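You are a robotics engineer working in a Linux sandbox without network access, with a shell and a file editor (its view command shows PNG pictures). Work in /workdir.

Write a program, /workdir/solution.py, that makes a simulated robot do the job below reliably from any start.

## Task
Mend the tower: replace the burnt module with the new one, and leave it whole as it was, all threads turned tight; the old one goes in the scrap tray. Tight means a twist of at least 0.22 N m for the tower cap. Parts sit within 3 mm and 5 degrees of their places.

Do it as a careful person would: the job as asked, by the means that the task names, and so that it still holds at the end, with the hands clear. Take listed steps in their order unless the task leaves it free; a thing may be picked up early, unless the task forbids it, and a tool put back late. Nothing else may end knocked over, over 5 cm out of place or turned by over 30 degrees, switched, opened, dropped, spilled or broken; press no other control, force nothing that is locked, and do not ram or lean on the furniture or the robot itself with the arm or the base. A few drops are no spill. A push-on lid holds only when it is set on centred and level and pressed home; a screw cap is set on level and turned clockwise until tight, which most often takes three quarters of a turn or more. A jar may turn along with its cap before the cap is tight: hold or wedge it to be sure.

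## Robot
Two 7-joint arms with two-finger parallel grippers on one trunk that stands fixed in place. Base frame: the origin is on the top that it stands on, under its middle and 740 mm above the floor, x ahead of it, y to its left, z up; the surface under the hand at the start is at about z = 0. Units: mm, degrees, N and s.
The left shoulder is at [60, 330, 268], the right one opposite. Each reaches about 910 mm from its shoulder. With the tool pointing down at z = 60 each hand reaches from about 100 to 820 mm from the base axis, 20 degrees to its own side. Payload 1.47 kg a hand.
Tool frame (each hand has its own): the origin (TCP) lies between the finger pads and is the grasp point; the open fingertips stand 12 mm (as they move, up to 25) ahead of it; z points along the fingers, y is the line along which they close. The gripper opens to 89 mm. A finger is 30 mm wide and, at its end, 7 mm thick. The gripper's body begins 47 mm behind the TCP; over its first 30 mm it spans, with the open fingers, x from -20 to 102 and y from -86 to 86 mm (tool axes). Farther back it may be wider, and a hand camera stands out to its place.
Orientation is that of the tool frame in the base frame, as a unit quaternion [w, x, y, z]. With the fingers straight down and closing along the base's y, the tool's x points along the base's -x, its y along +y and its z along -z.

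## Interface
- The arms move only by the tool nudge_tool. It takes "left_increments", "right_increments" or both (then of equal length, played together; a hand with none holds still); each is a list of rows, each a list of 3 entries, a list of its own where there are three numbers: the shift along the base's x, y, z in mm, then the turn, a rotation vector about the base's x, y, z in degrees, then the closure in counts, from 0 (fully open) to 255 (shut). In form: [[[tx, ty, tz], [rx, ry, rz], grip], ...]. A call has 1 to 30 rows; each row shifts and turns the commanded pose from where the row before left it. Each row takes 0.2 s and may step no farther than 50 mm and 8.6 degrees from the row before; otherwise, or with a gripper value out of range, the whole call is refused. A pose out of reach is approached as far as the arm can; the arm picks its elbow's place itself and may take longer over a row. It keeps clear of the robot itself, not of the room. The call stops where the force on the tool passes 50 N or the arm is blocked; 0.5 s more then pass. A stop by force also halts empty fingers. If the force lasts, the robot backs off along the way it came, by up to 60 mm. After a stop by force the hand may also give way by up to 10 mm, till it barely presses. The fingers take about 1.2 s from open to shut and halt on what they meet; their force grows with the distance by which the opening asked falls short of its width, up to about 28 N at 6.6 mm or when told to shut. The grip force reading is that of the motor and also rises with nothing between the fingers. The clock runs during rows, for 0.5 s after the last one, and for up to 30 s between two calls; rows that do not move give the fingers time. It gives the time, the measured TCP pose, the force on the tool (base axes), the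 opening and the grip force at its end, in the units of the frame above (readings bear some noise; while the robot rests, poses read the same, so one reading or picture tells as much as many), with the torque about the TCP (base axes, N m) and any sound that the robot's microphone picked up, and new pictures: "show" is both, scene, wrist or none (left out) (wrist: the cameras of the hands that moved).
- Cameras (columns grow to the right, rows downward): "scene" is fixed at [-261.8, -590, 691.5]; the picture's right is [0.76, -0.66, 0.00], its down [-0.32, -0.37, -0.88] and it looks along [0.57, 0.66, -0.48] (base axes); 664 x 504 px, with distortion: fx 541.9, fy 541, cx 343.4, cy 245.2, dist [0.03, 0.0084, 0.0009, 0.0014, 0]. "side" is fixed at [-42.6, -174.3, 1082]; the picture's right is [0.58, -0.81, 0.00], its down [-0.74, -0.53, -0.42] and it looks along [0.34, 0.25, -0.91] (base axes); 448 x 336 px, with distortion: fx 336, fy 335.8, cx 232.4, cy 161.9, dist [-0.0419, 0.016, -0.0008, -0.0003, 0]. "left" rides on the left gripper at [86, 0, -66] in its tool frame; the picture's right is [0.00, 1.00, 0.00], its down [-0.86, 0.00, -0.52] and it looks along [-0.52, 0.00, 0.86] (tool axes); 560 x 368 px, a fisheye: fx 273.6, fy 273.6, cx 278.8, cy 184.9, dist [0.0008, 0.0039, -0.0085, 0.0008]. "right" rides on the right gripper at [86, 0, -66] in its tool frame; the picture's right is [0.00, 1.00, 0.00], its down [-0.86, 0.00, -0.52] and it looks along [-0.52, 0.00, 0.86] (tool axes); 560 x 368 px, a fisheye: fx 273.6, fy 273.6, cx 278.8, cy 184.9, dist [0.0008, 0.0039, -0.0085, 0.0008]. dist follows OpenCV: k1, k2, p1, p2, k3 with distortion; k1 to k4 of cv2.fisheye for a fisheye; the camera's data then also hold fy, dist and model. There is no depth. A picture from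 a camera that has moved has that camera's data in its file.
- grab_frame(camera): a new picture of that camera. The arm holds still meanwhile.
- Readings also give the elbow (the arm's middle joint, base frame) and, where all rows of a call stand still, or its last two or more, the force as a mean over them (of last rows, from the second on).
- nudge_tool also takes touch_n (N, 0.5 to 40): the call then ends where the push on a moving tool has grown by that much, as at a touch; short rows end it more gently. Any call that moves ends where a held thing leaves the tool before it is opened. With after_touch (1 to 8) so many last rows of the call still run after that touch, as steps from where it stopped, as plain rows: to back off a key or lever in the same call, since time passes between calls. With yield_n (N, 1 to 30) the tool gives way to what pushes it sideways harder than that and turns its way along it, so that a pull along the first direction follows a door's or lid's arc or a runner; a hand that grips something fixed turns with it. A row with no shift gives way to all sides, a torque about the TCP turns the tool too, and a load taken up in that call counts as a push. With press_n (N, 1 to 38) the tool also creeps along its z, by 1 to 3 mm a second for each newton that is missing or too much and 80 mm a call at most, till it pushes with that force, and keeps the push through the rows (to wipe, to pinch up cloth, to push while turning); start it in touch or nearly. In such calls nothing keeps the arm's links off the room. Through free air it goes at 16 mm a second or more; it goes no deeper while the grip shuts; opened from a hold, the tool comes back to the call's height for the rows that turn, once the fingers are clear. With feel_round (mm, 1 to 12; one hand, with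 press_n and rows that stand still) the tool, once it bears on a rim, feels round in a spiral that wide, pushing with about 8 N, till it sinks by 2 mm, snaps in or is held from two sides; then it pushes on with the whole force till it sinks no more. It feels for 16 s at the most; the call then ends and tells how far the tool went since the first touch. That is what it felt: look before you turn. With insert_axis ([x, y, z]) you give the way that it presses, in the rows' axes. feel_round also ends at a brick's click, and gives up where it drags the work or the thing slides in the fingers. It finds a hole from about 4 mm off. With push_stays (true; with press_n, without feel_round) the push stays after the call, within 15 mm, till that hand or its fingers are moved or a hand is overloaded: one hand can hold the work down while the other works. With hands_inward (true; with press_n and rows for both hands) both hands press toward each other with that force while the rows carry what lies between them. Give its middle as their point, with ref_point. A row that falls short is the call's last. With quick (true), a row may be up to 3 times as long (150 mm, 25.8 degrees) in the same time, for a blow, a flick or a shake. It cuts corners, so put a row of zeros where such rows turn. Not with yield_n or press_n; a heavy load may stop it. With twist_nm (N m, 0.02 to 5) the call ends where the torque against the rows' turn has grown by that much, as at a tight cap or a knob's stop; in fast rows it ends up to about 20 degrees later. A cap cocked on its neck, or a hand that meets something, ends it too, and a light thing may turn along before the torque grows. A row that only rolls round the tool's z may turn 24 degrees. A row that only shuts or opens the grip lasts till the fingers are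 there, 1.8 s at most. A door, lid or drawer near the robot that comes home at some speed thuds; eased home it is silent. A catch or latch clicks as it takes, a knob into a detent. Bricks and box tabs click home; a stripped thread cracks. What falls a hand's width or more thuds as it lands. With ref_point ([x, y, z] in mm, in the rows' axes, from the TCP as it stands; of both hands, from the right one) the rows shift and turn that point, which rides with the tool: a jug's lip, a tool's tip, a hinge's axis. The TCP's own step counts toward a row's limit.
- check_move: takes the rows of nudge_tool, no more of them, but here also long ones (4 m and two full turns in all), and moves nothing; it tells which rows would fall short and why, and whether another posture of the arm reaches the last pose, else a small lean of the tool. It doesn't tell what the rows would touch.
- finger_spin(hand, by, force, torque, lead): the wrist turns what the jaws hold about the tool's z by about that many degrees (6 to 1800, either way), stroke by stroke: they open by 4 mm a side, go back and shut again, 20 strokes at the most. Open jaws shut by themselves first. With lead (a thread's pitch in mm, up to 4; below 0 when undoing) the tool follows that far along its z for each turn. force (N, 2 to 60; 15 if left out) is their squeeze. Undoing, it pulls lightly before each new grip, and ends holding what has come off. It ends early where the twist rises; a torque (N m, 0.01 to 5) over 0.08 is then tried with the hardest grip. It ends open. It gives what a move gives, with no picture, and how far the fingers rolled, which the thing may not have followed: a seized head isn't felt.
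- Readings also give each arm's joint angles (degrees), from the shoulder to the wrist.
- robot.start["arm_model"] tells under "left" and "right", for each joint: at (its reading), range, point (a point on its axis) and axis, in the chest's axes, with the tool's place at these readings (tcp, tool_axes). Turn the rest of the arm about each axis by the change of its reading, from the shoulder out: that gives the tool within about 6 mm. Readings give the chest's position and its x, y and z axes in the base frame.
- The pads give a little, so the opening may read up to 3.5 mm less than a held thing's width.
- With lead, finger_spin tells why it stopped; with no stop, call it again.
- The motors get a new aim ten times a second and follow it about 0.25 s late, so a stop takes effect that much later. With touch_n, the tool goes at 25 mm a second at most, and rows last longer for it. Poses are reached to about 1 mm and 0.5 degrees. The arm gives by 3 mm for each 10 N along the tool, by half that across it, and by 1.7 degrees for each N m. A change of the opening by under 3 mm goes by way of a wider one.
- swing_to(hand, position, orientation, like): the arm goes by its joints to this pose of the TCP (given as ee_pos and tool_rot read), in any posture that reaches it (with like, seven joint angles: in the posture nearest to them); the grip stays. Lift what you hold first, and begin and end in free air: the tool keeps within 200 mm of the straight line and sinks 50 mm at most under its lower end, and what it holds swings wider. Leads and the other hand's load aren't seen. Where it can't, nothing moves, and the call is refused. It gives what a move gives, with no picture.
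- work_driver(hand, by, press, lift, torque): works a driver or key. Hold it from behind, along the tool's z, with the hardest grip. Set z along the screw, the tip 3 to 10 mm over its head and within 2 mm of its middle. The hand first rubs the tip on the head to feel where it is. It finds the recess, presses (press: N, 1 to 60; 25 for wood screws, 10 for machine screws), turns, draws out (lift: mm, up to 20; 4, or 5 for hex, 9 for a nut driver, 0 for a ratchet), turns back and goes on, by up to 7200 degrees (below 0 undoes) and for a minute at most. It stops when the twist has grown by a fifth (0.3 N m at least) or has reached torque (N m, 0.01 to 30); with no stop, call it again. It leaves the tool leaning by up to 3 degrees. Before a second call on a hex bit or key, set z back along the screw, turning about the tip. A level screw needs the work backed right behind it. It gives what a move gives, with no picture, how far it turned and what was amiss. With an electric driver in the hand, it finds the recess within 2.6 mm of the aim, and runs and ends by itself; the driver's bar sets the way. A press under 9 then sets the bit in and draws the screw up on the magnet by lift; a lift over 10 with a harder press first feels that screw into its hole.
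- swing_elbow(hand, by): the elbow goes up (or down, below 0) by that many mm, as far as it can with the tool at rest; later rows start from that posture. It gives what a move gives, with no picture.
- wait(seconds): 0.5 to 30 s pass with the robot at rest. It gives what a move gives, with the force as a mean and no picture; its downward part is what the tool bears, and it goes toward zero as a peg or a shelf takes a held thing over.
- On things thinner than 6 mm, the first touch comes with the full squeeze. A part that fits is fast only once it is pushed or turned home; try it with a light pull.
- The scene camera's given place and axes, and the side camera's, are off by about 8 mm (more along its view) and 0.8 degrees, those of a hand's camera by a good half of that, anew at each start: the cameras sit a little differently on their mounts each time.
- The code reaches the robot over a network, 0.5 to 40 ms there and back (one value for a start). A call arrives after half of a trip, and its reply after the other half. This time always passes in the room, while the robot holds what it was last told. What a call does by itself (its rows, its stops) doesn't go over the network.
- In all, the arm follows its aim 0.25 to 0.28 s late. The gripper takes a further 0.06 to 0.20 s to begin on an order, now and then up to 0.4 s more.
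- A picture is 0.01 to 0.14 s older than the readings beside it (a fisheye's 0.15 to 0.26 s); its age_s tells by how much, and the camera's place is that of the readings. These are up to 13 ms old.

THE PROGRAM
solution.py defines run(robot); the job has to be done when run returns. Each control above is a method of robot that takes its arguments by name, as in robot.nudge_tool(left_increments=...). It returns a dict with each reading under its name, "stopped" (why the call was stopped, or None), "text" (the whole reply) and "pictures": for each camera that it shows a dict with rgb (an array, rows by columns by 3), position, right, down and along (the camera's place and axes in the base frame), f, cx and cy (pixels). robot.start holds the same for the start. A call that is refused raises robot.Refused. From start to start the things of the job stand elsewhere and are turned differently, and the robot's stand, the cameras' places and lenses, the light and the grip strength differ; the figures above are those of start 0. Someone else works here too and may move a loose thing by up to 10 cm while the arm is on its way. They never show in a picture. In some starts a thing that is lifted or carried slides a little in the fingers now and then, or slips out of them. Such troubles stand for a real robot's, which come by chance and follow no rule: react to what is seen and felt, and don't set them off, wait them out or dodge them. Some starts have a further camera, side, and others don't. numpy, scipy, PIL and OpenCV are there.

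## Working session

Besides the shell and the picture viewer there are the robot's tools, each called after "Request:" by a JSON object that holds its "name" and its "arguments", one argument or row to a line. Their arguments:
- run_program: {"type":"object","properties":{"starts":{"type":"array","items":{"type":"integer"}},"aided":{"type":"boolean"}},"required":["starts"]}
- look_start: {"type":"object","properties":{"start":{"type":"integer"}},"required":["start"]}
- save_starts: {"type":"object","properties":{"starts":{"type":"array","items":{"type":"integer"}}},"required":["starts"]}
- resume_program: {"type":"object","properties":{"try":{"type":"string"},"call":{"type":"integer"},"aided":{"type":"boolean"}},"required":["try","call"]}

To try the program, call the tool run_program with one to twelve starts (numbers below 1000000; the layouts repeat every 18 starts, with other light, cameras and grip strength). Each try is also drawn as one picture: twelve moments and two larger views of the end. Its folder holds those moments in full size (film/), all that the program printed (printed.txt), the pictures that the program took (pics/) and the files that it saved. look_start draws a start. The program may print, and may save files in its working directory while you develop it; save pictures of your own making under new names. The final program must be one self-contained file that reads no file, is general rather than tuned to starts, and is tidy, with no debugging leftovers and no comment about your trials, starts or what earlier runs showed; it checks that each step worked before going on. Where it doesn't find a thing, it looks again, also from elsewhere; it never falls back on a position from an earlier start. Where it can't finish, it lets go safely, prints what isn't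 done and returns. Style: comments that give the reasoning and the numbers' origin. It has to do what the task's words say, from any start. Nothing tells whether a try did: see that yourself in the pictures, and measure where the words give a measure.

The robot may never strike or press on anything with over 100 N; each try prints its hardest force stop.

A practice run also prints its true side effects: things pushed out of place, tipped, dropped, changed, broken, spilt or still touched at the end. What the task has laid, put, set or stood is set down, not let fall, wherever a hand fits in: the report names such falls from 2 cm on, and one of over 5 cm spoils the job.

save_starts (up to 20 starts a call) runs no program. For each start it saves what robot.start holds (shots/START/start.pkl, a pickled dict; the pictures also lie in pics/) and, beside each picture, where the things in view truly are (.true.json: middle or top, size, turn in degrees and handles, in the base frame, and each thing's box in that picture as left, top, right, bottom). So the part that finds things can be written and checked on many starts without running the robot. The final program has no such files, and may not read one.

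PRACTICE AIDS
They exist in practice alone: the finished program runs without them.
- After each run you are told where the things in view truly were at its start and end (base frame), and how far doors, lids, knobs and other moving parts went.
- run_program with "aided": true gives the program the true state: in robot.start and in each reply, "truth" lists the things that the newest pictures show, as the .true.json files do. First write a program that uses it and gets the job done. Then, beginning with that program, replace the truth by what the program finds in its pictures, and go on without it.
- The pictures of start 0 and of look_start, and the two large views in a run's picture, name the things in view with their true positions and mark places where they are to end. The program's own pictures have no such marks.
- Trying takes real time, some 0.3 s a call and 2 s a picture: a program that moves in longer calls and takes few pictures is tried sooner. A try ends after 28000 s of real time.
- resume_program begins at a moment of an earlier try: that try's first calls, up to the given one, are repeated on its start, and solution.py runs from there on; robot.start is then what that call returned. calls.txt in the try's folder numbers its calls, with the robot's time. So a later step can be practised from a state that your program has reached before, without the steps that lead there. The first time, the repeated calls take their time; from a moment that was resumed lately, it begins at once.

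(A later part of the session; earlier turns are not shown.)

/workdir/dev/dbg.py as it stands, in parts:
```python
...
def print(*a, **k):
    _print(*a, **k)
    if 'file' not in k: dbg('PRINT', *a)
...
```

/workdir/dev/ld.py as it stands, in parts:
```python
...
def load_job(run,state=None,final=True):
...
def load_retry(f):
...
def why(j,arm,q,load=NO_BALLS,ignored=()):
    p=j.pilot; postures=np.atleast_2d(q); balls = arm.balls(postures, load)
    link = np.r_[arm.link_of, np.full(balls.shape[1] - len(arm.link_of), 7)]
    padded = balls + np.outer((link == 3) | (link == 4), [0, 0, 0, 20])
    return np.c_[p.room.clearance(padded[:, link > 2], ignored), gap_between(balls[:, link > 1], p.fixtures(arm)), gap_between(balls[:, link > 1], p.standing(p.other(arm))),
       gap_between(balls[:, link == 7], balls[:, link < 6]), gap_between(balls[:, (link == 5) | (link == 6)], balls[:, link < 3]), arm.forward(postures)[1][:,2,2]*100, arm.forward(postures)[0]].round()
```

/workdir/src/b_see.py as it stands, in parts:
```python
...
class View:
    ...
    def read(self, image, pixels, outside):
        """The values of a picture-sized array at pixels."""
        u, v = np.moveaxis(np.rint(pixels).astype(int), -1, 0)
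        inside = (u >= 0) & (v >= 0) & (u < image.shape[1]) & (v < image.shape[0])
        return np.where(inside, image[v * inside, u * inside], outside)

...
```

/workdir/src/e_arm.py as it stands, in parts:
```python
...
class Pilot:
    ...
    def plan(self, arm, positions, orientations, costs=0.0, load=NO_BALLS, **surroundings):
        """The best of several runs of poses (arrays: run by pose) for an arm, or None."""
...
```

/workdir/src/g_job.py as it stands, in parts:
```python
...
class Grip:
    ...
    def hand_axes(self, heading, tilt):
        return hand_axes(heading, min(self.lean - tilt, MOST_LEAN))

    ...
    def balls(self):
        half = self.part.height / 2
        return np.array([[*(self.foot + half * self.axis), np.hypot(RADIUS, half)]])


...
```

```bash
cd /workdir && ls runs/017_start13; sed -n '/^\[105 /,/^\[143 /p' runs/017_start13/log.txt | sed 's/  */ /g' | cut -c1-200; grep "undo" runs/017_start13/log.txt | sed 's/  */ /g' | cut -c1-140 | tail -32
```

```text
calls.txt
film
film.png
log.txt
pics
printed.txt
retry_31.pkl
retry_44.pkl
retry_45.pkl
retry_48.pkl
retry_49.pkl
retry_76.pkl
retry_78.pkl
retry_81.pkl
retry_84.pkl
retry_85.pkl
retry_88.pkl
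room.pkl
solution.py
state_0_0.pkl
state_1_62.pkl
state_2_62.pkl
state_3_304.pkl
state_4_328.pkl
state_5_356.pkl
state_6_399.pkl
state_7_436.pkl
state_8_468.pkl
state_9_498.pkl
views.pkl
[105 154s] calib left [-3.14 3.52 4.34 -0.43 0.21 0.07] [ 39.84 -200.07 0. ] 0.69
[105 154s] way cap left 0.0 6.63 2.35
[106 158s] swing left [ 72. -179. 400.] [ -2. 47. 110. 101. -23. 72. 138.] 
[107 164s] swing left [ 40. -200. 253.] [ 29. 56. 98. 95. -56. 93. -92.] 
[108 164s] swing left [ 40. -200. 193.] [ 28. 60. 94. 102. -60. 87. -90.] 
[114 172s] undo 60.31 118.17 [ 39.7 -199.9 144. ] [-0.8 2.4 0.8] [ 28.2 61.2 88.3 105.2 -62.3 81.4 -89.2]
[118 178s] undo 60.35 118.34 [ 40.4 -200.2 145. ] [3.8 2.7 4. ] [ 28.1 60.8 88.1 105.3 -62.3 81.1 -89.1]
[122 184s] undo 60.53 118.5 [ 40.1 -200.1 144.4] [2.9 4. 0.5] [ 28.2 61. 88.2 105.3 -62.4 81.3 -89.5]
[126 189s] undo 60.43 118.67 [ 40.1 -200.1 144.6] [ 1.1 -0.2 0.8] [ 28.3 61.2 88.3 105.2 -62.4 81.5 -89.9]
[131 196s] undo 59.92 118.84 [ 39.5 -199.6 144.1] [-2.5 2.8 0.5] [ 28.4 61.1 88.3 105.3 -62.6 81.6 -88.9]
[135 201s] undo 59.77 119.0 [ 39.4 -199.9 144.9] [1.2 7.4 3.8] [ 28.9 61. 88.1 104.7 -62.4 82.2 -88.9]
[137 203s] SHORT nudge_tool ['left hand out of reach, approached as far as the arm can: row 1 (row 1: the arm would meet the other arm; short by 0.0 mm and 3.0 degrees)']
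[138 205s] SHORT nudge_tool ['left hand out of reach, approached as far as the arm can: row 6 (row 6: the arm would meet the other arm; short by 0.0 mm and 5.0 degrees)']
[139 206s] SHORT nudge_tool ['left hand out of reach, approached as far as the arm can: row 1 (row 1: the arm would meet the other arm; short by 1.0 mm and 6.0 degrees)']
[140 207s] SHORT nudge_tool ['left hand out of reach, approached as far as the arm can: row 1 (row 1: the arm would meet the other arm; short by 1.0 mm and 6.0 degrees)']
[141 207s] SHORT nudge_tool ['left hand out of reach, approached as far as the arm can: row 1 (row 1: the arm would meet the other arm; short by 1.0 mm and 6.0 degrees)']
[142 208s] SHORT nudge_tool ['left hand out of reach, approached as far as the arm can: row 1 (row 1: the arm would meet the other arm; short by 1.0 mm and 6.0 degrees)']
[145 212s] undo 60.09 119.17 [ 39.5 -199.3 144.5] [-3.5 0.5 -0.1] [ 27.8 61.6 88.6 105.5 -62.4 81.2 -89.4]
[150 219s] undo 59.78 119.34 [ 39.3 -199.6 145.8] [-1.6 -2.6 1. ] [ 28.3 61.4 88.7 105.1 -62.7 82.1 -88.7]
[154 224s] undo 60.39 119.5 [ 39.8 -200.1 145.7] [ 1.8 -1.1 1.1] [ 28.2 61.3 88.5 105.2 -62.4 81.7 -88.5]
[158 230s] undo 60.13 119.67 [ 39.5 -199.8 145.6] [3.6 0.9 0.7] [ 28.2 61.4 88.7 105.2 -62.6 81.8 -88.8]
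[162 235s] SHORT nudge_tool ['left hand out of reach, approached as far as the arm can: row 3 (row 3: the arm would meet the other arm; short by 0.0 mm and 5.0 degrees)']
[162 235s] undo 40.14 119.78 [ 39.7 -200. 146.5] [6.2 5.2 1.9] [ 28.2 63.9 90.3 104.8 -64.5 84. -108.2]
[166 240s] undo 60.15 119.95 [ 40.1 -200.2 146.7] [1.6 1.9 1.3] [ 28.1 61.7 88.9 104.9 -62.4 82.1 -89.6]
[168 242s] SHORT nudge_tool ['left hand out of reach, approached as far as the arm can: row 2 (row 2: the arm would meet the other arm; short by 1.0 mm and 15.0 degrees)']
[169 243s] SHORT nudge_tool ['left hand out of reach, approached as far as the arm can: row 1 (row 1: the arm would meet the other arm; short by 1.0 mm and 6.0 degrees)']
[170 244s] SHORT nudge_tool ['left hand out of reach, approached as far as the arm can: row 1 (row 1: the arm would meet the other arm; short by 1.0 mm and 6.0 degrees)']
[171 244s] SHORT nudge_tool ['left hand out of reach, approached as far as the arm can: row 1 (row 1: the arm would meet the other arm; short by 1.0 mm and 6.0 degrees)']
[172 245s] SHORT nudge_tool ['left hand out of reach, approached as far as the arm can: row 1 (row 1: the arm would meet the other arm; short by 1.0 mm and 6.0 degrees)']
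[173 246s] SHORT nudge_tool ['left hand out of reach, approached as far as the arm can: row 1 (row 1: the arm would meet the other arm; short by 0.0 mm and 6.0 degrees)']
[176 252s] undo 60.26 120.12 [ 39.4 -199.3 145.7] [2.6 3.6 3.5] [ 27.8 61.5 88.9 105.7 -63.1 81.6 -88.5]
[185 262s] SHORT nudge_tool ['left hand out of reach, approached as far as the arm can: row 1 (row 1: the arm would meet the other arm; short by 0.0 mm and 10.0 degrees)']
[185 262s] undo 4.95 120.13 [ 39.8 -200.8 146.5] [ 0.1 0.3 -0.4] [ 28.2 67.2 92.5 104.7 -67.3 86.4 -142.5]
[189 267s] undo 60.32 120.3 [ 40.1 -200.3 145.8] [2.7 3.4 0.5] [ 28.1 61.6 88.8 105.2 -62.8 81.8 -89.1]
[191 270s] SHORT nudge_tool ['left hand out of reach, approached as far as the arm can: row 2 (row 2: the arm would meet the other arm; short by 0.0 mm and 12.0 degrees)']
[194 275s] undo 60.19 120.47 [ 39.8 -199.5 146.6] [ 0.4 -3.3 3.3] [ 27.7 61.5 89. 105.6 -62.7 81.4 -88.5]
[200 284s] undo 60.08 120.63 [ 39.4 -199.8 147.3] [-1.4 -3. 0.4] [ 28. 61.3 88.9 105.4 -62.8 81.9 -88.4]
[204 289s] undo 60.28 120.8 [ 40. -199.8 148.2] [ 1.3 -3.9 4.1] [ 27.9 61.4 89.1 105.5 -63. 81.9 -88.4]
[208 295s] undo 59.99 120.97 [ 40.2 -200. 148.4] [ 0.5 -1.5 -0.1] [ 28. 61.6 89.2 105.2 -62.9 82.1 -89.2]
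[212 300s] undo 60.15 121.13 [ 40.2 -200.3 147.5] [0.1 1.1 1.3] [ 28. 61.6 89.1 105.2 -63. 82.1 -89.1]
[216 306s] undo 60.42 121.3 [ 39.8 -199.8 148.4] [ 1.6 -2.4 2. ] [ 27.9 61.5 89.2 105.5 -63.1 82. -88.9]
[222 313s] SHORT nudge_tool ['left hand out of reach, approached as far as the arm can: row 1 (row 1: the arm would meet the other arm; short by 0.0 mm and 17.0 degrees)']
[222 313s] undo 2.6 121.31 [ 40.1 -199.7 148. ] [-0.7 1.5 4. ] [ 28.2 67.8 93.1 104.5 -67.5 87.3 -144.4]
[226 317s] SHORT nudge_tool ['left hand out of reach, approached as far as the arm can: row 1 (row 1: the arm would meet the other arm; short by 0.0 mm and 12.0 degrees)']
[226 317s] undo 3.08 121.32 [ 40.1 -199.7 147.6] [-0.5 -0.6 0.8] [ 28.2 67.5 92.9 104.5 -67.2 87.1 -143.7]
[230 321s] SHORT nudge_tool ['left hand out of reach, approached as far as the arm can: row 1 (row 1: the arm would meet the other arm; short by 0.0 mm and 8.0 degrees)']
[230 321s] undo 6.81 121.34 [ 40.1 -199.7 147.7] [0.5 0.1 3.3] [ 28.2 67.5 92.9 104.5 -67.3 87.1 -139.7]
[234 327s] undo 60.0 121.5 [ 39.9 -199.8 147. ] [-0.6 -0.6 -1.6] [ 27.9 61.9 89.2 105.2 -62.8 82. -88. ]
[239 334s] SHORT nudge_tool ['left hand out of reach, approached as far as the arm can: row 3 (row 3: the arm would meet the other arm; short by 1.0 mm and 20.0 degrees)']
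[239 334s] undo 38.99 121.61 [ 40.3 -200.6 147.9] [0. 1. 0.7] [ 28.2 64.1 90.6 104.7 -64.7 84.3 -109. ]
[244 340s] SHORT nudge_tool ['left hand out of reach, approached as far as the arm can: row 1 (row 1: the arm would meet the other arm; short by 0.0 mm and 15.0 degrees)']
[244 340s] undo 5.52 121.63 [ 40.1 -200.4 147.4] [-2.2 -3. -0.4] [ 28.2 67.8 93. 104.5 -67.6 87.2 -141.5]
[248 345s] SHORT nudge_tool ['left hand out of reach, approached as far as the arm can: row 1 (row 1: the arm would meet the other arm; short by 0.0 mm and 19.0 degrees)']
[248 345s] undo 1.38 121.63 [ 40. -200.5 147.4] [-0.4 2.5 1.1] [ 28.3 68. 93.1 104.3 -67.6 87.4 -145.5]
[253 350s] undo 59.84 121.8 [ 39.4 -199.6 147.5] [ 1.4 1.9 -0.2] [ 28.4 61.6 89. 104.9 -62.8 82.6 -88.9]
[258 356s] SHORT nudge_tool ['left hand out of reach, approached as far as the arm can: row 1 (row 1: the arm would meet the other arm; short by 1.0 mm and 10.0 degrees)']
[258 356s] undo 5.11 121.81 [ 40.2 -199.5 147.7] [-0.7 -0.7 -0.2] [ 28.2 67.7 93. 104.5 -67.3 87.3 -141.7]
[262 361s] SHORT nudge_tool ['left hand out of reach, approached as far as the arm can: row 1 (row 1: the arm would meet the other arm; short by 1.0 mm and 10.0 degrees)']
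[262 361s] undo 4.39 121.82 [ 40.2 -199.4 147.9] [-0.2 -0.9 0.7] [ 28.2 67.3 92.7 104.5 -67.1 87. -142.5]
[266 365s] SHORT nudge_tool ['left hand out of reach, approached as far as the arm can: row 2 (row 2: the arm would meet the other arm; short by 0.0 mm and 3.0 degrees)']
[266 365s] undo 37.23 121.93 [ 39.8 -199.4 147.9] [ 0.3 0.6 -0.1] [ 28.1 64.3 90.8 104.8 -64.7 84.5 -110.3]
[268 367s] SHORT nudge_tool ['left hand out of reach, approached as far as the arm can: row 2 (row 2: the arm would meet the other arm; short by 0.0 mm and 13.0 degrees)']
[269 368s] SHORT nudge_tool ['left hand out of reach, approached as far as the arm can: row 1 (row 1: the arm would meet the other arm; short by 0.0 mm and 4.0 degrees)']
[270 369s] SHORT nudge_tool ['left hand out of reach, approached as far as the arm can: row 1 (row 1: the arm would meet the other arm; short by 1.0 mm and 4.0 degrees)']
[271 369s] SHORT nudge_tool ['left hand out of reach, approached as far as the arm can: row 1 (row 1: the arm would meet the other arm; short by 1.0 mm and 4.0 degrees)']
[272 370s] SHORT nudge_tool ['left hand out of reach, approached as far as the arm can: row 1 (row 1: the arm would meet the other arm; short by 0.0 mm and 4.0 degrees)']
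[276 376s] undo 60.25 122.09 [ 39.9 -199.5 147.6] [ 0.3 0.6 -0.6] [ 27.7 61.8 89.2 105.5 -62.8 81.8 -89.1]
[282 383s] SHORT nudge_tool ['left hand out of reach, approached as far as the arm can: row 1 (row 1: the arm would meet the other arm; short by 1.0 mm and 10.0 degrees)']
[282 383s] undo 4.46 122.1 [ 40.3 -200.4 148.1] [-0.3 -0.6 -0.3] [ 28.2 67.7 93.1 104.7 -67.8 87.2 -142.6]
[286 388s] grip cap shift [ 0.51 -0.21 0.66] tip 3.72 share 0.41 open 48.4 
[287 390s] swing left [ 41. -199. 254.] [ 30. 61. 101. 95. -60. 97. -146.] 
[288 391s] STOP swing_to stopped (left hand): the held thing left the tool; the commanded pose is now the measured one
[288 391s] SOUND heard: thud
[288 391s] swing left [ 200. -100. 91.] [ -4. 48. 84. 127. -57. 62. -99.] off 38
[288 391s] RETRY the arm was stopped on its way
[288 391s] PRINT Trying again: the arm was stopped on its way.
[288 391s] RETRY the cap is not in the fingers
[291 396s] swing left [ 82. -84. 300.] [ -0. 52. 117. 115. -45. 94. -145.] 
[293 397s] search cap [ 81.7 -193.54 20. ] 0.78 [array([358.03, -74.48, 21. ]), array([ 0., 0., -1.])]
[296 402s] swing left [179. -74. 262.] [-13. 44. 115. 122. -53. 90. -63.] 
[298 403s] search cap [358.03 -74.48 20. ] 0.8 [array([357.53, -74.65, 21. ]), array([ 0., 0., -1.])]
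[298 403s] TRUTH-seen cap [2.47 0.65 0.5 ] tilt 0 180
[299 406s] swing left [ 297. -110. 80.] [ 4. 52. 77. 114. -68. 76. -40.] 
[302 409s] swing left [297. -40. 80.] [ -25. 30. 83. 141. -66. 40. -102.] 
[304 410s] TRUTH-seen cap [-0.22 0.78 0.5 ] tilt 0 0
[304 410s] found again cap [360.22 -74.78 0. ] [0. 0. 1.]
[304 410s] == take off the red module
[304 410s] way red module left 0.0 2.6 2.68
[305 414s] swing left [ 170. -100. 195.] [ 18. 19. 67. 110. -21. 79. -108.] 
[306 415s] swing left [ 40. -200. 193.] [ 35. 28. 67. 105. -29. 66. -108.] 
[315 427s] grip red module shift [ 0.18 -0.04 -1.45] tip 1.15 share 0.54 open 49.0 
[316 429s] swing left [ 40. -199. 253.] [ 33. 25. 71. 98. -25. 74. -110.] 
[317 430s] swing left [ 200. -150. 311.] [ 1. 22. 86. 98. -22. 81. -120.] 
[318 432s] swing left [ 200. -150. 91.] [ 13. 37. 67. 118. -43. 55. -107.] 
[321 433s] grip red module shift [ 0.09 -0.11 -1.4 ] tip 1.09 share 0.56 open 49.0 
[323 438s] set down red module 0.2 [ 0.1 -1.4 0.2]
[323 438s] TRUTH-seen red module [ 0.35 -0.34 0.3 ] tilt 1 0
[328 444s] refresh red module 0.9 [ 201.39 -149.9 0. ] [0. 0. 1.] [ 200.65 -149.66 0.2 ]
[328 444s] TRUTH-seen red module [-0.39 -0.1 0.5 ] tilt 0 0
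[328 444s] == take off the orange module
[328 444s] way orange module left 0.0 2.21 2.96
[329 447s] swing left [ 199. -149. 310.] [ 1. 21. 86. 98. -21. 81. -121.] 
[330 448s] swing left [ 40. -200. 263.] [ 28. 44. 89. 95. -44. 86. -98.] 
[331 449s] swing left [ 40. -200. 203.] [ 28. 47. 86. 102. -48. 79. -96.] 
[344 467s] grip orange module shift [ 0.22 -0.19 -1.1 ] tip 1.14 share 0.7 open 48.9 
[345 469s] swing left [ 40. -200. 263.] [ 29. 42. 88. 95. -42. 85. -100.] 
[346 471s] swing left [250. -50. 102.] [ -20. 41. 88. 133. -51. 58. -140.] 
[349 472s] grip orange module shift [ 0.16 -0.13 -0.97] tip 1.09 share 0.68 open 48.9 
[351 478s] set down orange module 0.5 [-0.1 -0.6 0.8]
[351 478s] TRUTH-seen orange module [-0.29 0.62 0. ] tilt 0 0
[356 483s] refresh orange module 0.91 [250.46 -50.75 0. ] [0. 0. 1.] [250.29 -50.62 0.5 ]
[356 483s] TRUTH-seen orange module [-0.46 0.75 0.5 ] tilt 0 0
[356 483s] == put the burnt module in the scrap tray
[356 483s] way burnt module left 32.0 2.65 None
[356 483s] way burnt module right 32.0 3.12 5.62
[357 486s] swing right [-135. -702. 568.] [ 82. -34. 76. 20. 73. 146. -52.] off 4
[358 488s] swing right [-290. -354. 497.] [ 92. -51. 39. 94. 40. 114. -44.] 
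[359 491s] swing right [ 4. -165. 205.] [101. -68. 6. 167. 6. 82. -33.] 
[362 495s] swing left [213. 190. 129.] [ -16. -28. 96. 148. -13. 80. -123.] 
[363 497s] swing left [263. 363. 440.] [-38. -48. 12. 118. 10. 109. -64.] 
[364 502s] swing right [ 150. -168. 185.] [ 54. -53. 11. 163. 4. 78. 149.] 
[367 509s] swing right [ 122. -121. 185.] [ 50. -56. 12. 165. 21. 72. -100.] 
[370 512s] swing right [ 75. -139. 190.] [ 95. -63. -8. 167. -8. 76. -147.] 
[373 518s] swing right [ 72. -182. 179.] [ 52. -42. 7. 160. 18. 91. 22.] 
[375 519s] calib right [ 2.21 -3.72 -1.27 -0.42 -0.01 0.12] [ 40.01 -200. 0. ] 0.79
[375 519s] way burnt module right 32.0 2.47 4.96
[376 521s] swing right [ 42. -197. 196.] [ 76. -42. 3. 157. 11. 95. 15.] 
[385 537s] grip burnt module shift [-1.16 0.21 0.06] tip 1.34 share 0.52 open 49.9 
[386 539s] swing right [ 44. -199. 516.] [ 72. -29. 2. 94. 14. 145. 22.] 
[387 541s] swing right [ 192. -387. 364.] [ 30. -44. -23. 127. -13. 126. 13.] 
[388 542s] swing right [ 54. -487. 157.] [-10. -60. -49. 160. -40. 106. 4.] 
[389 543s] swing right [ 54. -487. 97.] [ -8. -55. -61. 165. -49. 96. 7.] 
[392 544s] grip burnt module shift [-1.35 -0.05 0.18] tip 1.48 share 0.46 open 49.9 
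[392 544s] tray 0.92 [ 45. -490. 0.] [ 50. -485. 0.]
[394 550s] set down burnt module 4.2 [ 0.7 -0.3 0.3]
[394 550s] TRUTH-seen burnt module [-0.58 0.2 0.3 ] tilt 0 0
[399 555s] refresh burnt module 0.63 [ 48.53 -484.61 4. ] [0. 0. 1.] [ 49.58 -485.2 4.2 ]
[399 555s] TRUTH-seen burnt module [ 0.47 -0.39 0.5 ] tilt 0 0
[399 555s] == fit the new module
[399 555s] way new module right 0.0 3.56 None
[399 555s] way new module right 32.0 3.21 2.97
[400 560s] swing left [187. 61. 541.] [-25. -28. 54. 69. 18. 133. -52.] 
[401 562s] swing left [-44. 142. 654.] [-15. -8. 96. 20. 28. 158. -42.] off 5
[402 564s] swing left [-203. 197. 619.] [ -0. -19. 113. 16. 25. 154. -46.] off 14
[403 566s] swing left [-196. 221. 617.] [ 64. -20. 52. 49. 25. 141. -44.] 
[404 567s] swing right [ 54. -486. 416.] [ -9. -48. -26. 117. -23. 139. -5.] 
[405 569s] swing right [ 314. -220. 393.] [ 13. -12. 18. 102. -10. 121. 22.] 
[406 571s] swing right [ 19. 111. 313.] [ 36. 25. 62. 86. 3. 103. 50.] 
[407 573s] swing right [ 19. 111. 93.] [ 42. 36. 52. 108. -7. 73. 47.] 
[410 574s] refresh new module 0.96 [ 15.2 103.91 0. ] [0. 0. 1.] [ 16.63 107.68 0. ]
[410 574s] TRUTH-seen new module [-0.2 1.09 0.5 ] tilt 0 0
[414 580s] refresh new module 0.8 [ 14.65 103.52 0. ] [0. 0. 1.] [ 15.2 103.91 0. ]
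[414 580s] TRUTH-seen new module [0.35 1.48 0.5 ] tilt 0 0
[418 585s] grip new module shift [-0.97 0.36 -0.56] tip 2.61 share 0.43 open 49.2 
[419 588s] swing right [ 39. 44. 232.] [ 43. 11. 48. 107. 4. 96. 39.] 
[420 589s] swing right [ 42. -196. 415.] [ 64. -39. 8. 119. 12. 131. 14.] 
[421 591s] swing right [ 42. -196. 195.] [ 65. -43. 12. 157. 15. 97. 9.] 
[424 592s] grip new module shift [-0.32 0.36 -0.33] tip 0.88 share 0.65 open 49.2 
[430 599s] 135.0 over rod [ 0.22 -0.9 135. ]
[431 604s] 106.5 on rod [ -0.48 -1.6 106.5 ] [-0.3 1.6 -0.2]
[432 608s] 22.1 slide [-0.43 -0.97 22.1 ] [0. 0. 0.4] stopped in row 22 (right hand): the force on the tool changed by as much as was asked; the commanded pose now lies on the row's line, as far along
[435 611s] on rod? new module [(np.float64(0.49), np.float64(0.4)), (0.0, np.float64(96.0)), (0.0, np.float64(103.0))]
[436 615s] == put the orange module back
[436 615s] way orange module right 0.0 2.53 None
[436 615s] way orange module right 32.0 2.31 2.24
[437 617s] swing right [248. -48. 94.] [ 62. 1. 10. 141. -32. 60. -36.] 
[440 618s] refresh orange module 0.93 [250.82 -50.73 0. ] [0. 0. 1.] [250.46 -50.75 0. ]
[440 618s] TRUTH-seen orange module [-0.82 0.73 0.5 ] tilt 0 0
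[444 623s] refresh orange module 0.73 [251.12 -51.48 0. ] [0. 0. 1.] [250.82 -50.73 0. ]
[444 623s] TRUTH-seen orange module [-1.12 1.48 0.5 ] tilt 0 0
[450 630s] grip orange module shift [-0.07 0.31 -0.54] tip 0.36 share 0.72 open 49.4 
[451 632s] swing right [249. -47. 154.] [ 57. -6. 16. 138. -27. 68. -43.] 
[452 634s] swing right [ 42. -197. 196.] [ 68. -43. 9. 157. 14. 97. 11.] 
[455 635s] grip orange module shift [ 0.3 0.28 -0.76] tip 0.26 share 0.74 open 49.4 
[461 642s] 135.01 over rod [ 0.04 -0.74 135.01]
[462 645s] 117.31 on rod [ 1.04 -0.64 117.31] [-0.9 -0.1 -0.6]
[463 670s] 54.24 felt [ 0.86 -0.23 54.24] 6.9, 16.1, 167.9, 17.5, 70.9, 6.8]
right_elbow: [10.6, -404.5, 549.3]
right joints allow a turn about the tool's z of: [230.0, -260.0]
the right tool went since the first touch: [0.3, 0.2, -0.1]
chest position: [0.0, -0.0, 268.0]
chest axes: [[1.0, 0.0, 0.0], [0.0, 1.0, -0.0001], [0.0, 0.0001, 1.0]]
[464 671s] 54.23 slide [ 0.88 -0.05 54.23] [-1.9 -0.6 1.9] stopped in row 3 (right hand): the force on the tool changed by as much as was asked; the commanded pose now lies on the row's line, as far a
[467 673s] on rod? orange module [(np.float64(0.55), np.float64(0.1)), (0.0, np.float64(64.0)), (0.0, np.float64(71.0))]
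[468 676s] == put the red module back
[468 676s] way red module right 0.0 3.35 None
[468 676s] way red module right 32.0 2.26 1.99
[469 678s] swing right [ 203. -146. 93.] [ 55. -6. 3. 148. -6. 70. -8.] 
[472 679s] refresh red module 0.94 [ 201.12 -150.69 0. ] [0. 0. 1.] [ 201.39 -149.9 0. ]
[472 679s] TRUTH-seen red module [-0.12 0.69 0.5 ] tilt 0 0
[476 684s] refresh red module 0.72 [ 200.32 -151.27 0. ] [0. 0. 1.] [ 201.12 -150.69 0. ]
[476 684s] TRUTH-seen red module [0.68 1.27 0.5 ] tilt 0 0
[481 691s] grip red module shift [-0.3 0.25 -0.51] tip 1.23 share 0.69 open 49.9 
[482 692s] swing right [ 204. -147. 152.] [ 52. -13. 6. 144. -5. 81. -11.] 
[483 693s] swing right [ 41. -196. 195.] [ 62. -42. 19. 156. 15. 98. 1.] 
[486 694s] grip red module shift [-0.24 0.26 -0.56] tip 1.22 share 0.67 open 49.9 
[492 702s] 134.98 over rod [ 0.43 0.07 134.98]
[493 706s] 105.78 on rod [ 0.33 0.67 105.78] [-0.2 -0.5 -0.3]
[494 709s] 86.08 slide [-0.27 0.37 86.08] [-0.3 0. 0.5] stopped in row 10 (right hand): the force on the tool changed by as much as was asked; the commanded pose now lies on the row's line, as far alo
[497 711s] on rod? red module [(np.float64(0.5), np.float64(-0.0)), (np.float64(0.0), np.float64(32.0)), (np.float64(0.0), np.float64(39.0))]
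[498 713s] == screw the cap on tight
[499 717s] swing right [389. -92. 319.] [ 59. -19. -13. 122. -19. 73. 82.] 
[501 718s] RETRY no hand can get at the cap
[501 718s] PRINT Trying again: no hand can get at the cap.
[502 721s] swing right [108. 7. 739.] [ 76. -15. 2. 53. 4. 103. 55.] 
[503 724s] swing right [332. 31. 300.] [ 58. -5. -5. 111. -0. 74. -52.] off 6
[505 725s] RETRY no hand can get at the cap
[505 725s] PRINT Trying again: no hand can get at the cap.
[506 728s] swing right [250. -75. 300.] [ 77. -34. -18. 134. -10. 79. -116.] 
[508 730s] RETRY no hand can get at the cap
[508 730s] PRINT Trying again: no hand can get at the cap.
[509 736s] swing right [ 320. -226. 277.] [ 53. -53. -28. 147. -16. 74. 142.] off 5
[511 738s] RETRY no hand can get at the cap
[511 738s] PRINT Trying again: no hand can get at the cap.
[512 743s] swing right [188. 25. 245.] [ 79. -13. 2. 129. -19. 73. -62.] 
[514 745s] RETRY no hand can get at the cap
[514 745s] PRINT Trying again: no hand can get at the cap.
[515 747s] swing right [261. 98. 245.] [ 75. 10. -3. 101. -14. 83. -45.] 
[517 748s] RETRY no hand can get at the cap
[517 748s] PRINT Trying again: no hand can get at the cap.
[518 751s] swing right [360. 35. 300.] [ 73. -1. -23. 107. -1. 75. -39.] off 14
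[520 752s] RETRY no hand can get at the cap
[520 752s] PRINT Trying again: no hand can get at the cap.
[521 756s] swing right [326. -75. 319.] [ 58. -12. -18. 113. 6. 90. -140.] 
[523 757s] RETRY no hand can get at the cap
[523 757s] PRINT Trying again: no hand can get at the cap.
[524 764s] swing right [ 320. -226. 277.] [ 19. -45. -3. 148. 6. 72. 120.] 
[526 766s] RETRY no hand can get at the cap
[526 766s] PRINT Trying again: no hand can get at the cap.
[527 771s] swing right [224. 4. 277.] [ 50. -20. 17. 129. -4. 72. -83.] 
[529 772s] RETRY no hand can get at the cap
[529 772s] PRINT Trying again: no hand can get at the cap.
[530 776s] swing right [ 209. -115. 277.] [ 50. -52. 8. 151. 0. 73. -140.] 
[532 777s] RETRY no hand can get at the cap
[532 777s] PRINT Trying again: no hand can get at the cap.
[533 780s] swing right [360. 35. 300.] [ 13. -2. 37. 107. 1. 75. -40.] off 5
[535 782s] RETRY no hand can get at the cap
[535 782s] PRINT Trying again: no hand can get at the cap.
[536 785s] swing right [328. -66. 319.] [ 16. -14. 18. 115. 15. 88. -133.] 
[538 787s] RETRY no hand can get at the cap
[538 787s] PRINT Trying again: no hand can get at the cap.
[539 794s] swing right [ 332. -181. 300.] [ 60. -37. -23. 135. -14. 80. 148.] off 5
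[541 795s] RETRY no hand can get at the cap
[541 795s] PRINT Trying again: no hand can get at the cap.
[542 801s] swing right [219. 66. 245.] [ 91. -1. -14. 115. -17. 78. -52.] off 6
[544 802s] RETRY no hand can get at the cap
[544 802s] PRINT Trying again: no hand can get at the cap.
[544 802s] PRINT Stopped: fifteen attempts at one step failed. Not done: screw the cap on tight; look the finished work over.
[122 184s] undo 60.53 118.5 [ 40.1 -200.1 144.4] [2.9 4. 0.5] [ 28.2 61. 88.2 105.3 -62.4 81.3 -89.5]
[126 189s] undo 60.43 118.67 [ 40.1 -200.1 144.6] [ 1.1 -0.2 0.8] [ 28.3 61.2 88.3 105.2 -62.4 81.5 -89.9]
[131 196s] undo 59.92 118.84 [ 39.5 -199.6 144.1] [-2.5 2.8 0.5] [ 28.4 61.1 88.3 105.3 -62.6 81.6 -88.9]
[135 201s] undo 59.77 119.0 [ 39.4 -199.9 144.9] [1.2 7.4 3.8] [ 28.9 61. 88.1 104.7 -62.4 82.2 -88.9]
[145 212s] undo 60.09 119.17 [ 39.5 -199.3 144.5] [-3.5 0.5 -0.1] [ 27.8 61.6 88.6 105.5 -62.4 81.2 -89.4]
[150 219s] undo 59.78 119.34 [ 39.3 -199.6 145.8] [-1.6 -2.6 1. ] [ 28.3 61.4 88.7 105.1 -62.7 82.1 -88.7]
[154 224s] undo 60.39 119.5 [ 39.8 -200.1 145.7] [ 1.8 -1.1 1.1] [ 28.2 61.3 88.5 105.2 -62.4 81.7 -88.5]
[158 230s] undo 60.13 119.67 [ 39.5 -199.8 145.6] [3.6 0.9 0.7] [ 28.2 61.4 88.7 105.2 -62.6 81.8 -88.8]
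[162 235s] undo 40.14 119.78 [ 39.7 -200. 146.5] [6.2 5.2 1.9] [ 28.2 63.9 90.3 104.8 -64.5 84. -108.2]
[166 240s] undo 60.15 119.95 [ 40.1 -200.2 146.7] [1.6 1.9 1.3] [ 28.1 61.7 88.9 104.9 -62.4 82.1 -89.6]
[176 252s] undo 60.26 120.12 [ 39.4 -199.3 145.7] [2.6 3.6 3.5] [ 27.8 61.5 88.9 105.7 -63.1 81.6 -88.5]
[185 262s] undo 4.95 120.13 [ 39.8 -200.8 146.5] [ 0.1 0.3 -0.4] [ 28.2 67.2 92.5 104.7 -67.3 86.4 -142.5]
[189 267s] undo 60.32 120.3 [ 40.1 -200.3 145.8] [2.7 3.4 0.5] [ 28.1 61.6 88.8 105.2 -62.8 81.8 -89.1]
[194 275s] undo 60.19 120.47 [ 39.8 -199.5 146.6] [ 0.4 -3.3 3.3] [ 27.7 61.5 89. 105.6 -62.7 81.4 -88.5]
[200 284s] undo 60.08 120.63 [ 39.4 -199.8 147.3] [-1.4 -3. 0.4] [ 28. 61.3 88.9 105.4 -62.8 81.9 -88.4]
[204 289s] undo 60.28 120.8 [ 40. -199.8 148.2] [ 1.3 -3.9 4.1] [ 27.9 61.4 89.1 105.5 -63. 81.9 -88.4]
[208 295s] undo 59.99 120.97 [ 40.2 -200. 148.4] [ 0.5 -1.5 -0.1] [ 28. 61.6 89.2 105.2 -62.9 82.1 -89.2]
[212 300s] undo 60.15 121.13 [ 40.2 -200.3 147.5] [0.1 1.1 1.3] [ 28. 61.6 89.1 105.2 -63. 82.1 -89.1]
[216 306s] undo 60.42 121.3 [ 39.8 -199.8 148.4] [ 1.6 -2.4 2. ] [ 27.9 61.5 89.2 105.5 -63.1 82. -88.9]
[222 313s] undo 2.6 121.31 [ 40.1 -199.7 148. ] [-0.7 1.5 4. ] [ 28.2 67.8 93.1 104.5 -67.5 87.3 -144.4]
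[226 317s] undo 3.08 121.32 [ 40.1 -199.7 147.6] [-0.5 -0.6 0.8] [ 28.2 67.5 92.9 104.5 -67.2 87.1 -143.7]
[230 321s] undo 6.81 121.34 [ 40.1 -199.7 147.7] [0.5 0.1 3.3] [ 28.2 67.5 92.9 104.5 -67.3 87.1 -139.7]
[234 327s] undo 60.0 121.5 [ 39.9 -199.8 147. ] [-0.6 -0.6 -1.6] [ 27.9 61.9 89.2 105.2 -62.8 82. -88. ]
[239 334s] undo 38.99 121.61 [ 40.3 -200.6 147.9] [0. 1. 0.7] [ 28.2 64.1 90.6 104.7 -64.7 84.3 -109. ]
[244 340s] undo 5.52 121.63 [ 40.1 -200.4 147.4] [-2.2 -3. -0.4] [ 28.2 67.8 93. 104.5 -67.6 87.2 -141.5]
[248 345s] undo 1.38 121.63 [ 40. -200.5 147.4] [-0.4 2.5 1.1] [ 28.3 68. 93.1 104.3 -67.6 87.4 -145.5]
[253 350s] undo 59.84 121.8 [ 39.4 -199.6 147.5] [ 1.4 1.9 -0.2] [ 28.4 61.6 89. 104.9 -62.8 82.6 -88.9]
[258 356s] undo 5.11 121.81 [ 40.2 -199.5 147.7] [-0.7 -0.7 -0.2] [ 28.2 67.7 93. 104.5 -67.3 87.3 -141.7]
[262 361s] undo 4.39 121.82 [ 40.2 -199.4 147.9] [-0.2 -0.9 0.7] [ 28.2 67.3 92.7 104.5 -67.1 87. -142.5]
[266 365s] undo 37.23 121.93 [ 39.8 -199.4 147.9] [ 0.3 0.6 -0.1] [ 28.1 64.3 90.8 104.8 -64.7 84.5 -110.3]
[276 376s] undo 60.25 122.09 [ 39.9 -199.5 147.6] [ 0.3 0.6 -0.6] [ 27.7 61.8 89.2 105.5 -62.8 81.8 -89.1]
[282 383s] undo 4.46 122.1 [ 40.3 -200.4 148.1] [-0.3 -0.6 -0.3] [ 28.2 67.7 93.1 104.7 -67.8 87.2 -142.6]
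```

```bash
cd /workdir && grep "swing right" runs/017_start13/log.txt | awk -F'[][ ]+' '$2<283' | tail -2 | sed 's/  */ /g'; cat > /tmp/a.py <<'EOF'
exec(open('dev/ld.py').read())
j=load_retry('runs/017_start13/retry_88.pkl'); L,R=j.arms
import re
l=[l for l in open('runs/017_start13/log.txt') if 'swing right' in l and int(l[1:].split()[0])<283][-1]
qr=np.array(re.findall(r'\[(.*?)\]',l)[2].split(),float); print(qr,R.posture)
for q in ([28.2,67.2,92.5,104.7,-67.3,86.4,-142.5],[28.2,63.9,90.3,104.8,-64.5,84.,-108.2],[28.1,61.6,88.8,105.2,-62.8,81.8,-89.1]):
    a=L.balls(np.array([q]))[0]; b=R.balls(qr[None])[0]
    d=np.linalg.norm(a[:,None,:3]-b[None,:,:3],axis=2)-a[:,None,3]-b[None,:,3]
    la=np.r_[L.link_of,np.full(len(a)-len(L.link_of),7)]
    print([(i,k,int(d[la==i][:,la==k].min())) for i in range(8) for k in range(8) if d[la==i][:,la==k].min()<50], why(j,L,q,ignored=('rod',)))
j2=load_job('runs/017_start13',3); j2.cap.place='rod'
for arm in j2.arms:
  for h in range(0,360,20):
    s=j2.pilot.plan(arm,np.array([[[40,-200,144.]]]),hand_axes(np.array([[float(h)]])[0])[None],ignored=('rod',))
    print(arm.side,h,s and (s.postures[0].round(),why(j2,arm,s.postures[0],ignored=('rod',))[0,[0,1,3,4]]))
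EOF
python3 /tmp/a.py | sed 's/array//g; s/  */ /g'
```

```text
[90 125s] swing right [-128. -381. 671.] [114. -32. 13. 57. 38. 139. -55.] 
[91 126s] swing right [-134. -704. 509.] [110. -52. 48. 62. 64. 139. -76.] 
[110. -52. 48. 62. 64. 139. -76.] [ 75.3 -45.6 -35.2 87.5 -30.9 128.5 16.6]
[(6, 1, 32), (7, 0, 23), (7, 1, 15), (7, 2, 39)] [[ 50. 16. 4. 79. 144. -100. 40. -201. 147.]]
[(6, 1, 32), (7, 0, 25), (7, 1, 13)] [[ 12. 18. 21. 79. 144. -100. 40. -200. 146.]]
[(6, 1, 32), (7, 0, 33), (7, 1, 20), (7, 2, 46)] [[ 17. 27. 13. 79. 143. -100. 40. -200. 146.]]
left 0 None
left 20 None
left 40 (([ 69., 18., 25., 110., -9., 54., -41.]), ([ 62., 16., 79., 163.]))
left 60 (([ 70., 18., 24., 110., -9., 54., -21.]), ([ 61., 11., 79., 164.]))
left 80 None
left 100 None
left 120 None
left 140 (([ 72., 18., 22., 110., -8., 54., 58.]), ([ 60., 15., 79., 165.]))
left 160 (([ 72., 18., 22., 110., -8., 54., 78.]), ([ 60., 14., 79., 166.]))
left 180 None
left 200 None
left 220 (([ 81., 17., 12., 110., -4., 53., 135.]), ([ 56., 16., 79., 173.]))
left 240 (([ 98., 17., -6., 110., 2., 53., 151.]), ([ 50., 26., 79., 176.]))
left 260 (([ 28., 55., 84., 106., -57., 76., -152.]), ([ 80., 17., 79., 142.]))
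left 280 (([ 30., 45., 77., 107., -48., 69., -137.]), ([ 82., 15., 79., 142.]))
left 300 (([ 60., 20., 36., 110., -14., 54., -138.]), ([ 67., 18., 79., 156.]))
left 320 (([ 68., 18., 27., 110., -10., 54., -121.]), ([ 51., 27., 79., 162.]))
left 340 (([ 68., 18., 26., 110., -10., 54., -101.]), ([ 47., 14., 79., 162.]))
right 0 None
right 20 None
right 40 None
right 60 None
right 80 None
right 100 None
right 120 None
right 140 None
right 160 None
right 180 None
right 200 None
right 220 None
right 240 None
right 260 None
right 280 None
right 300 None
right 320 None
right 340 None
```

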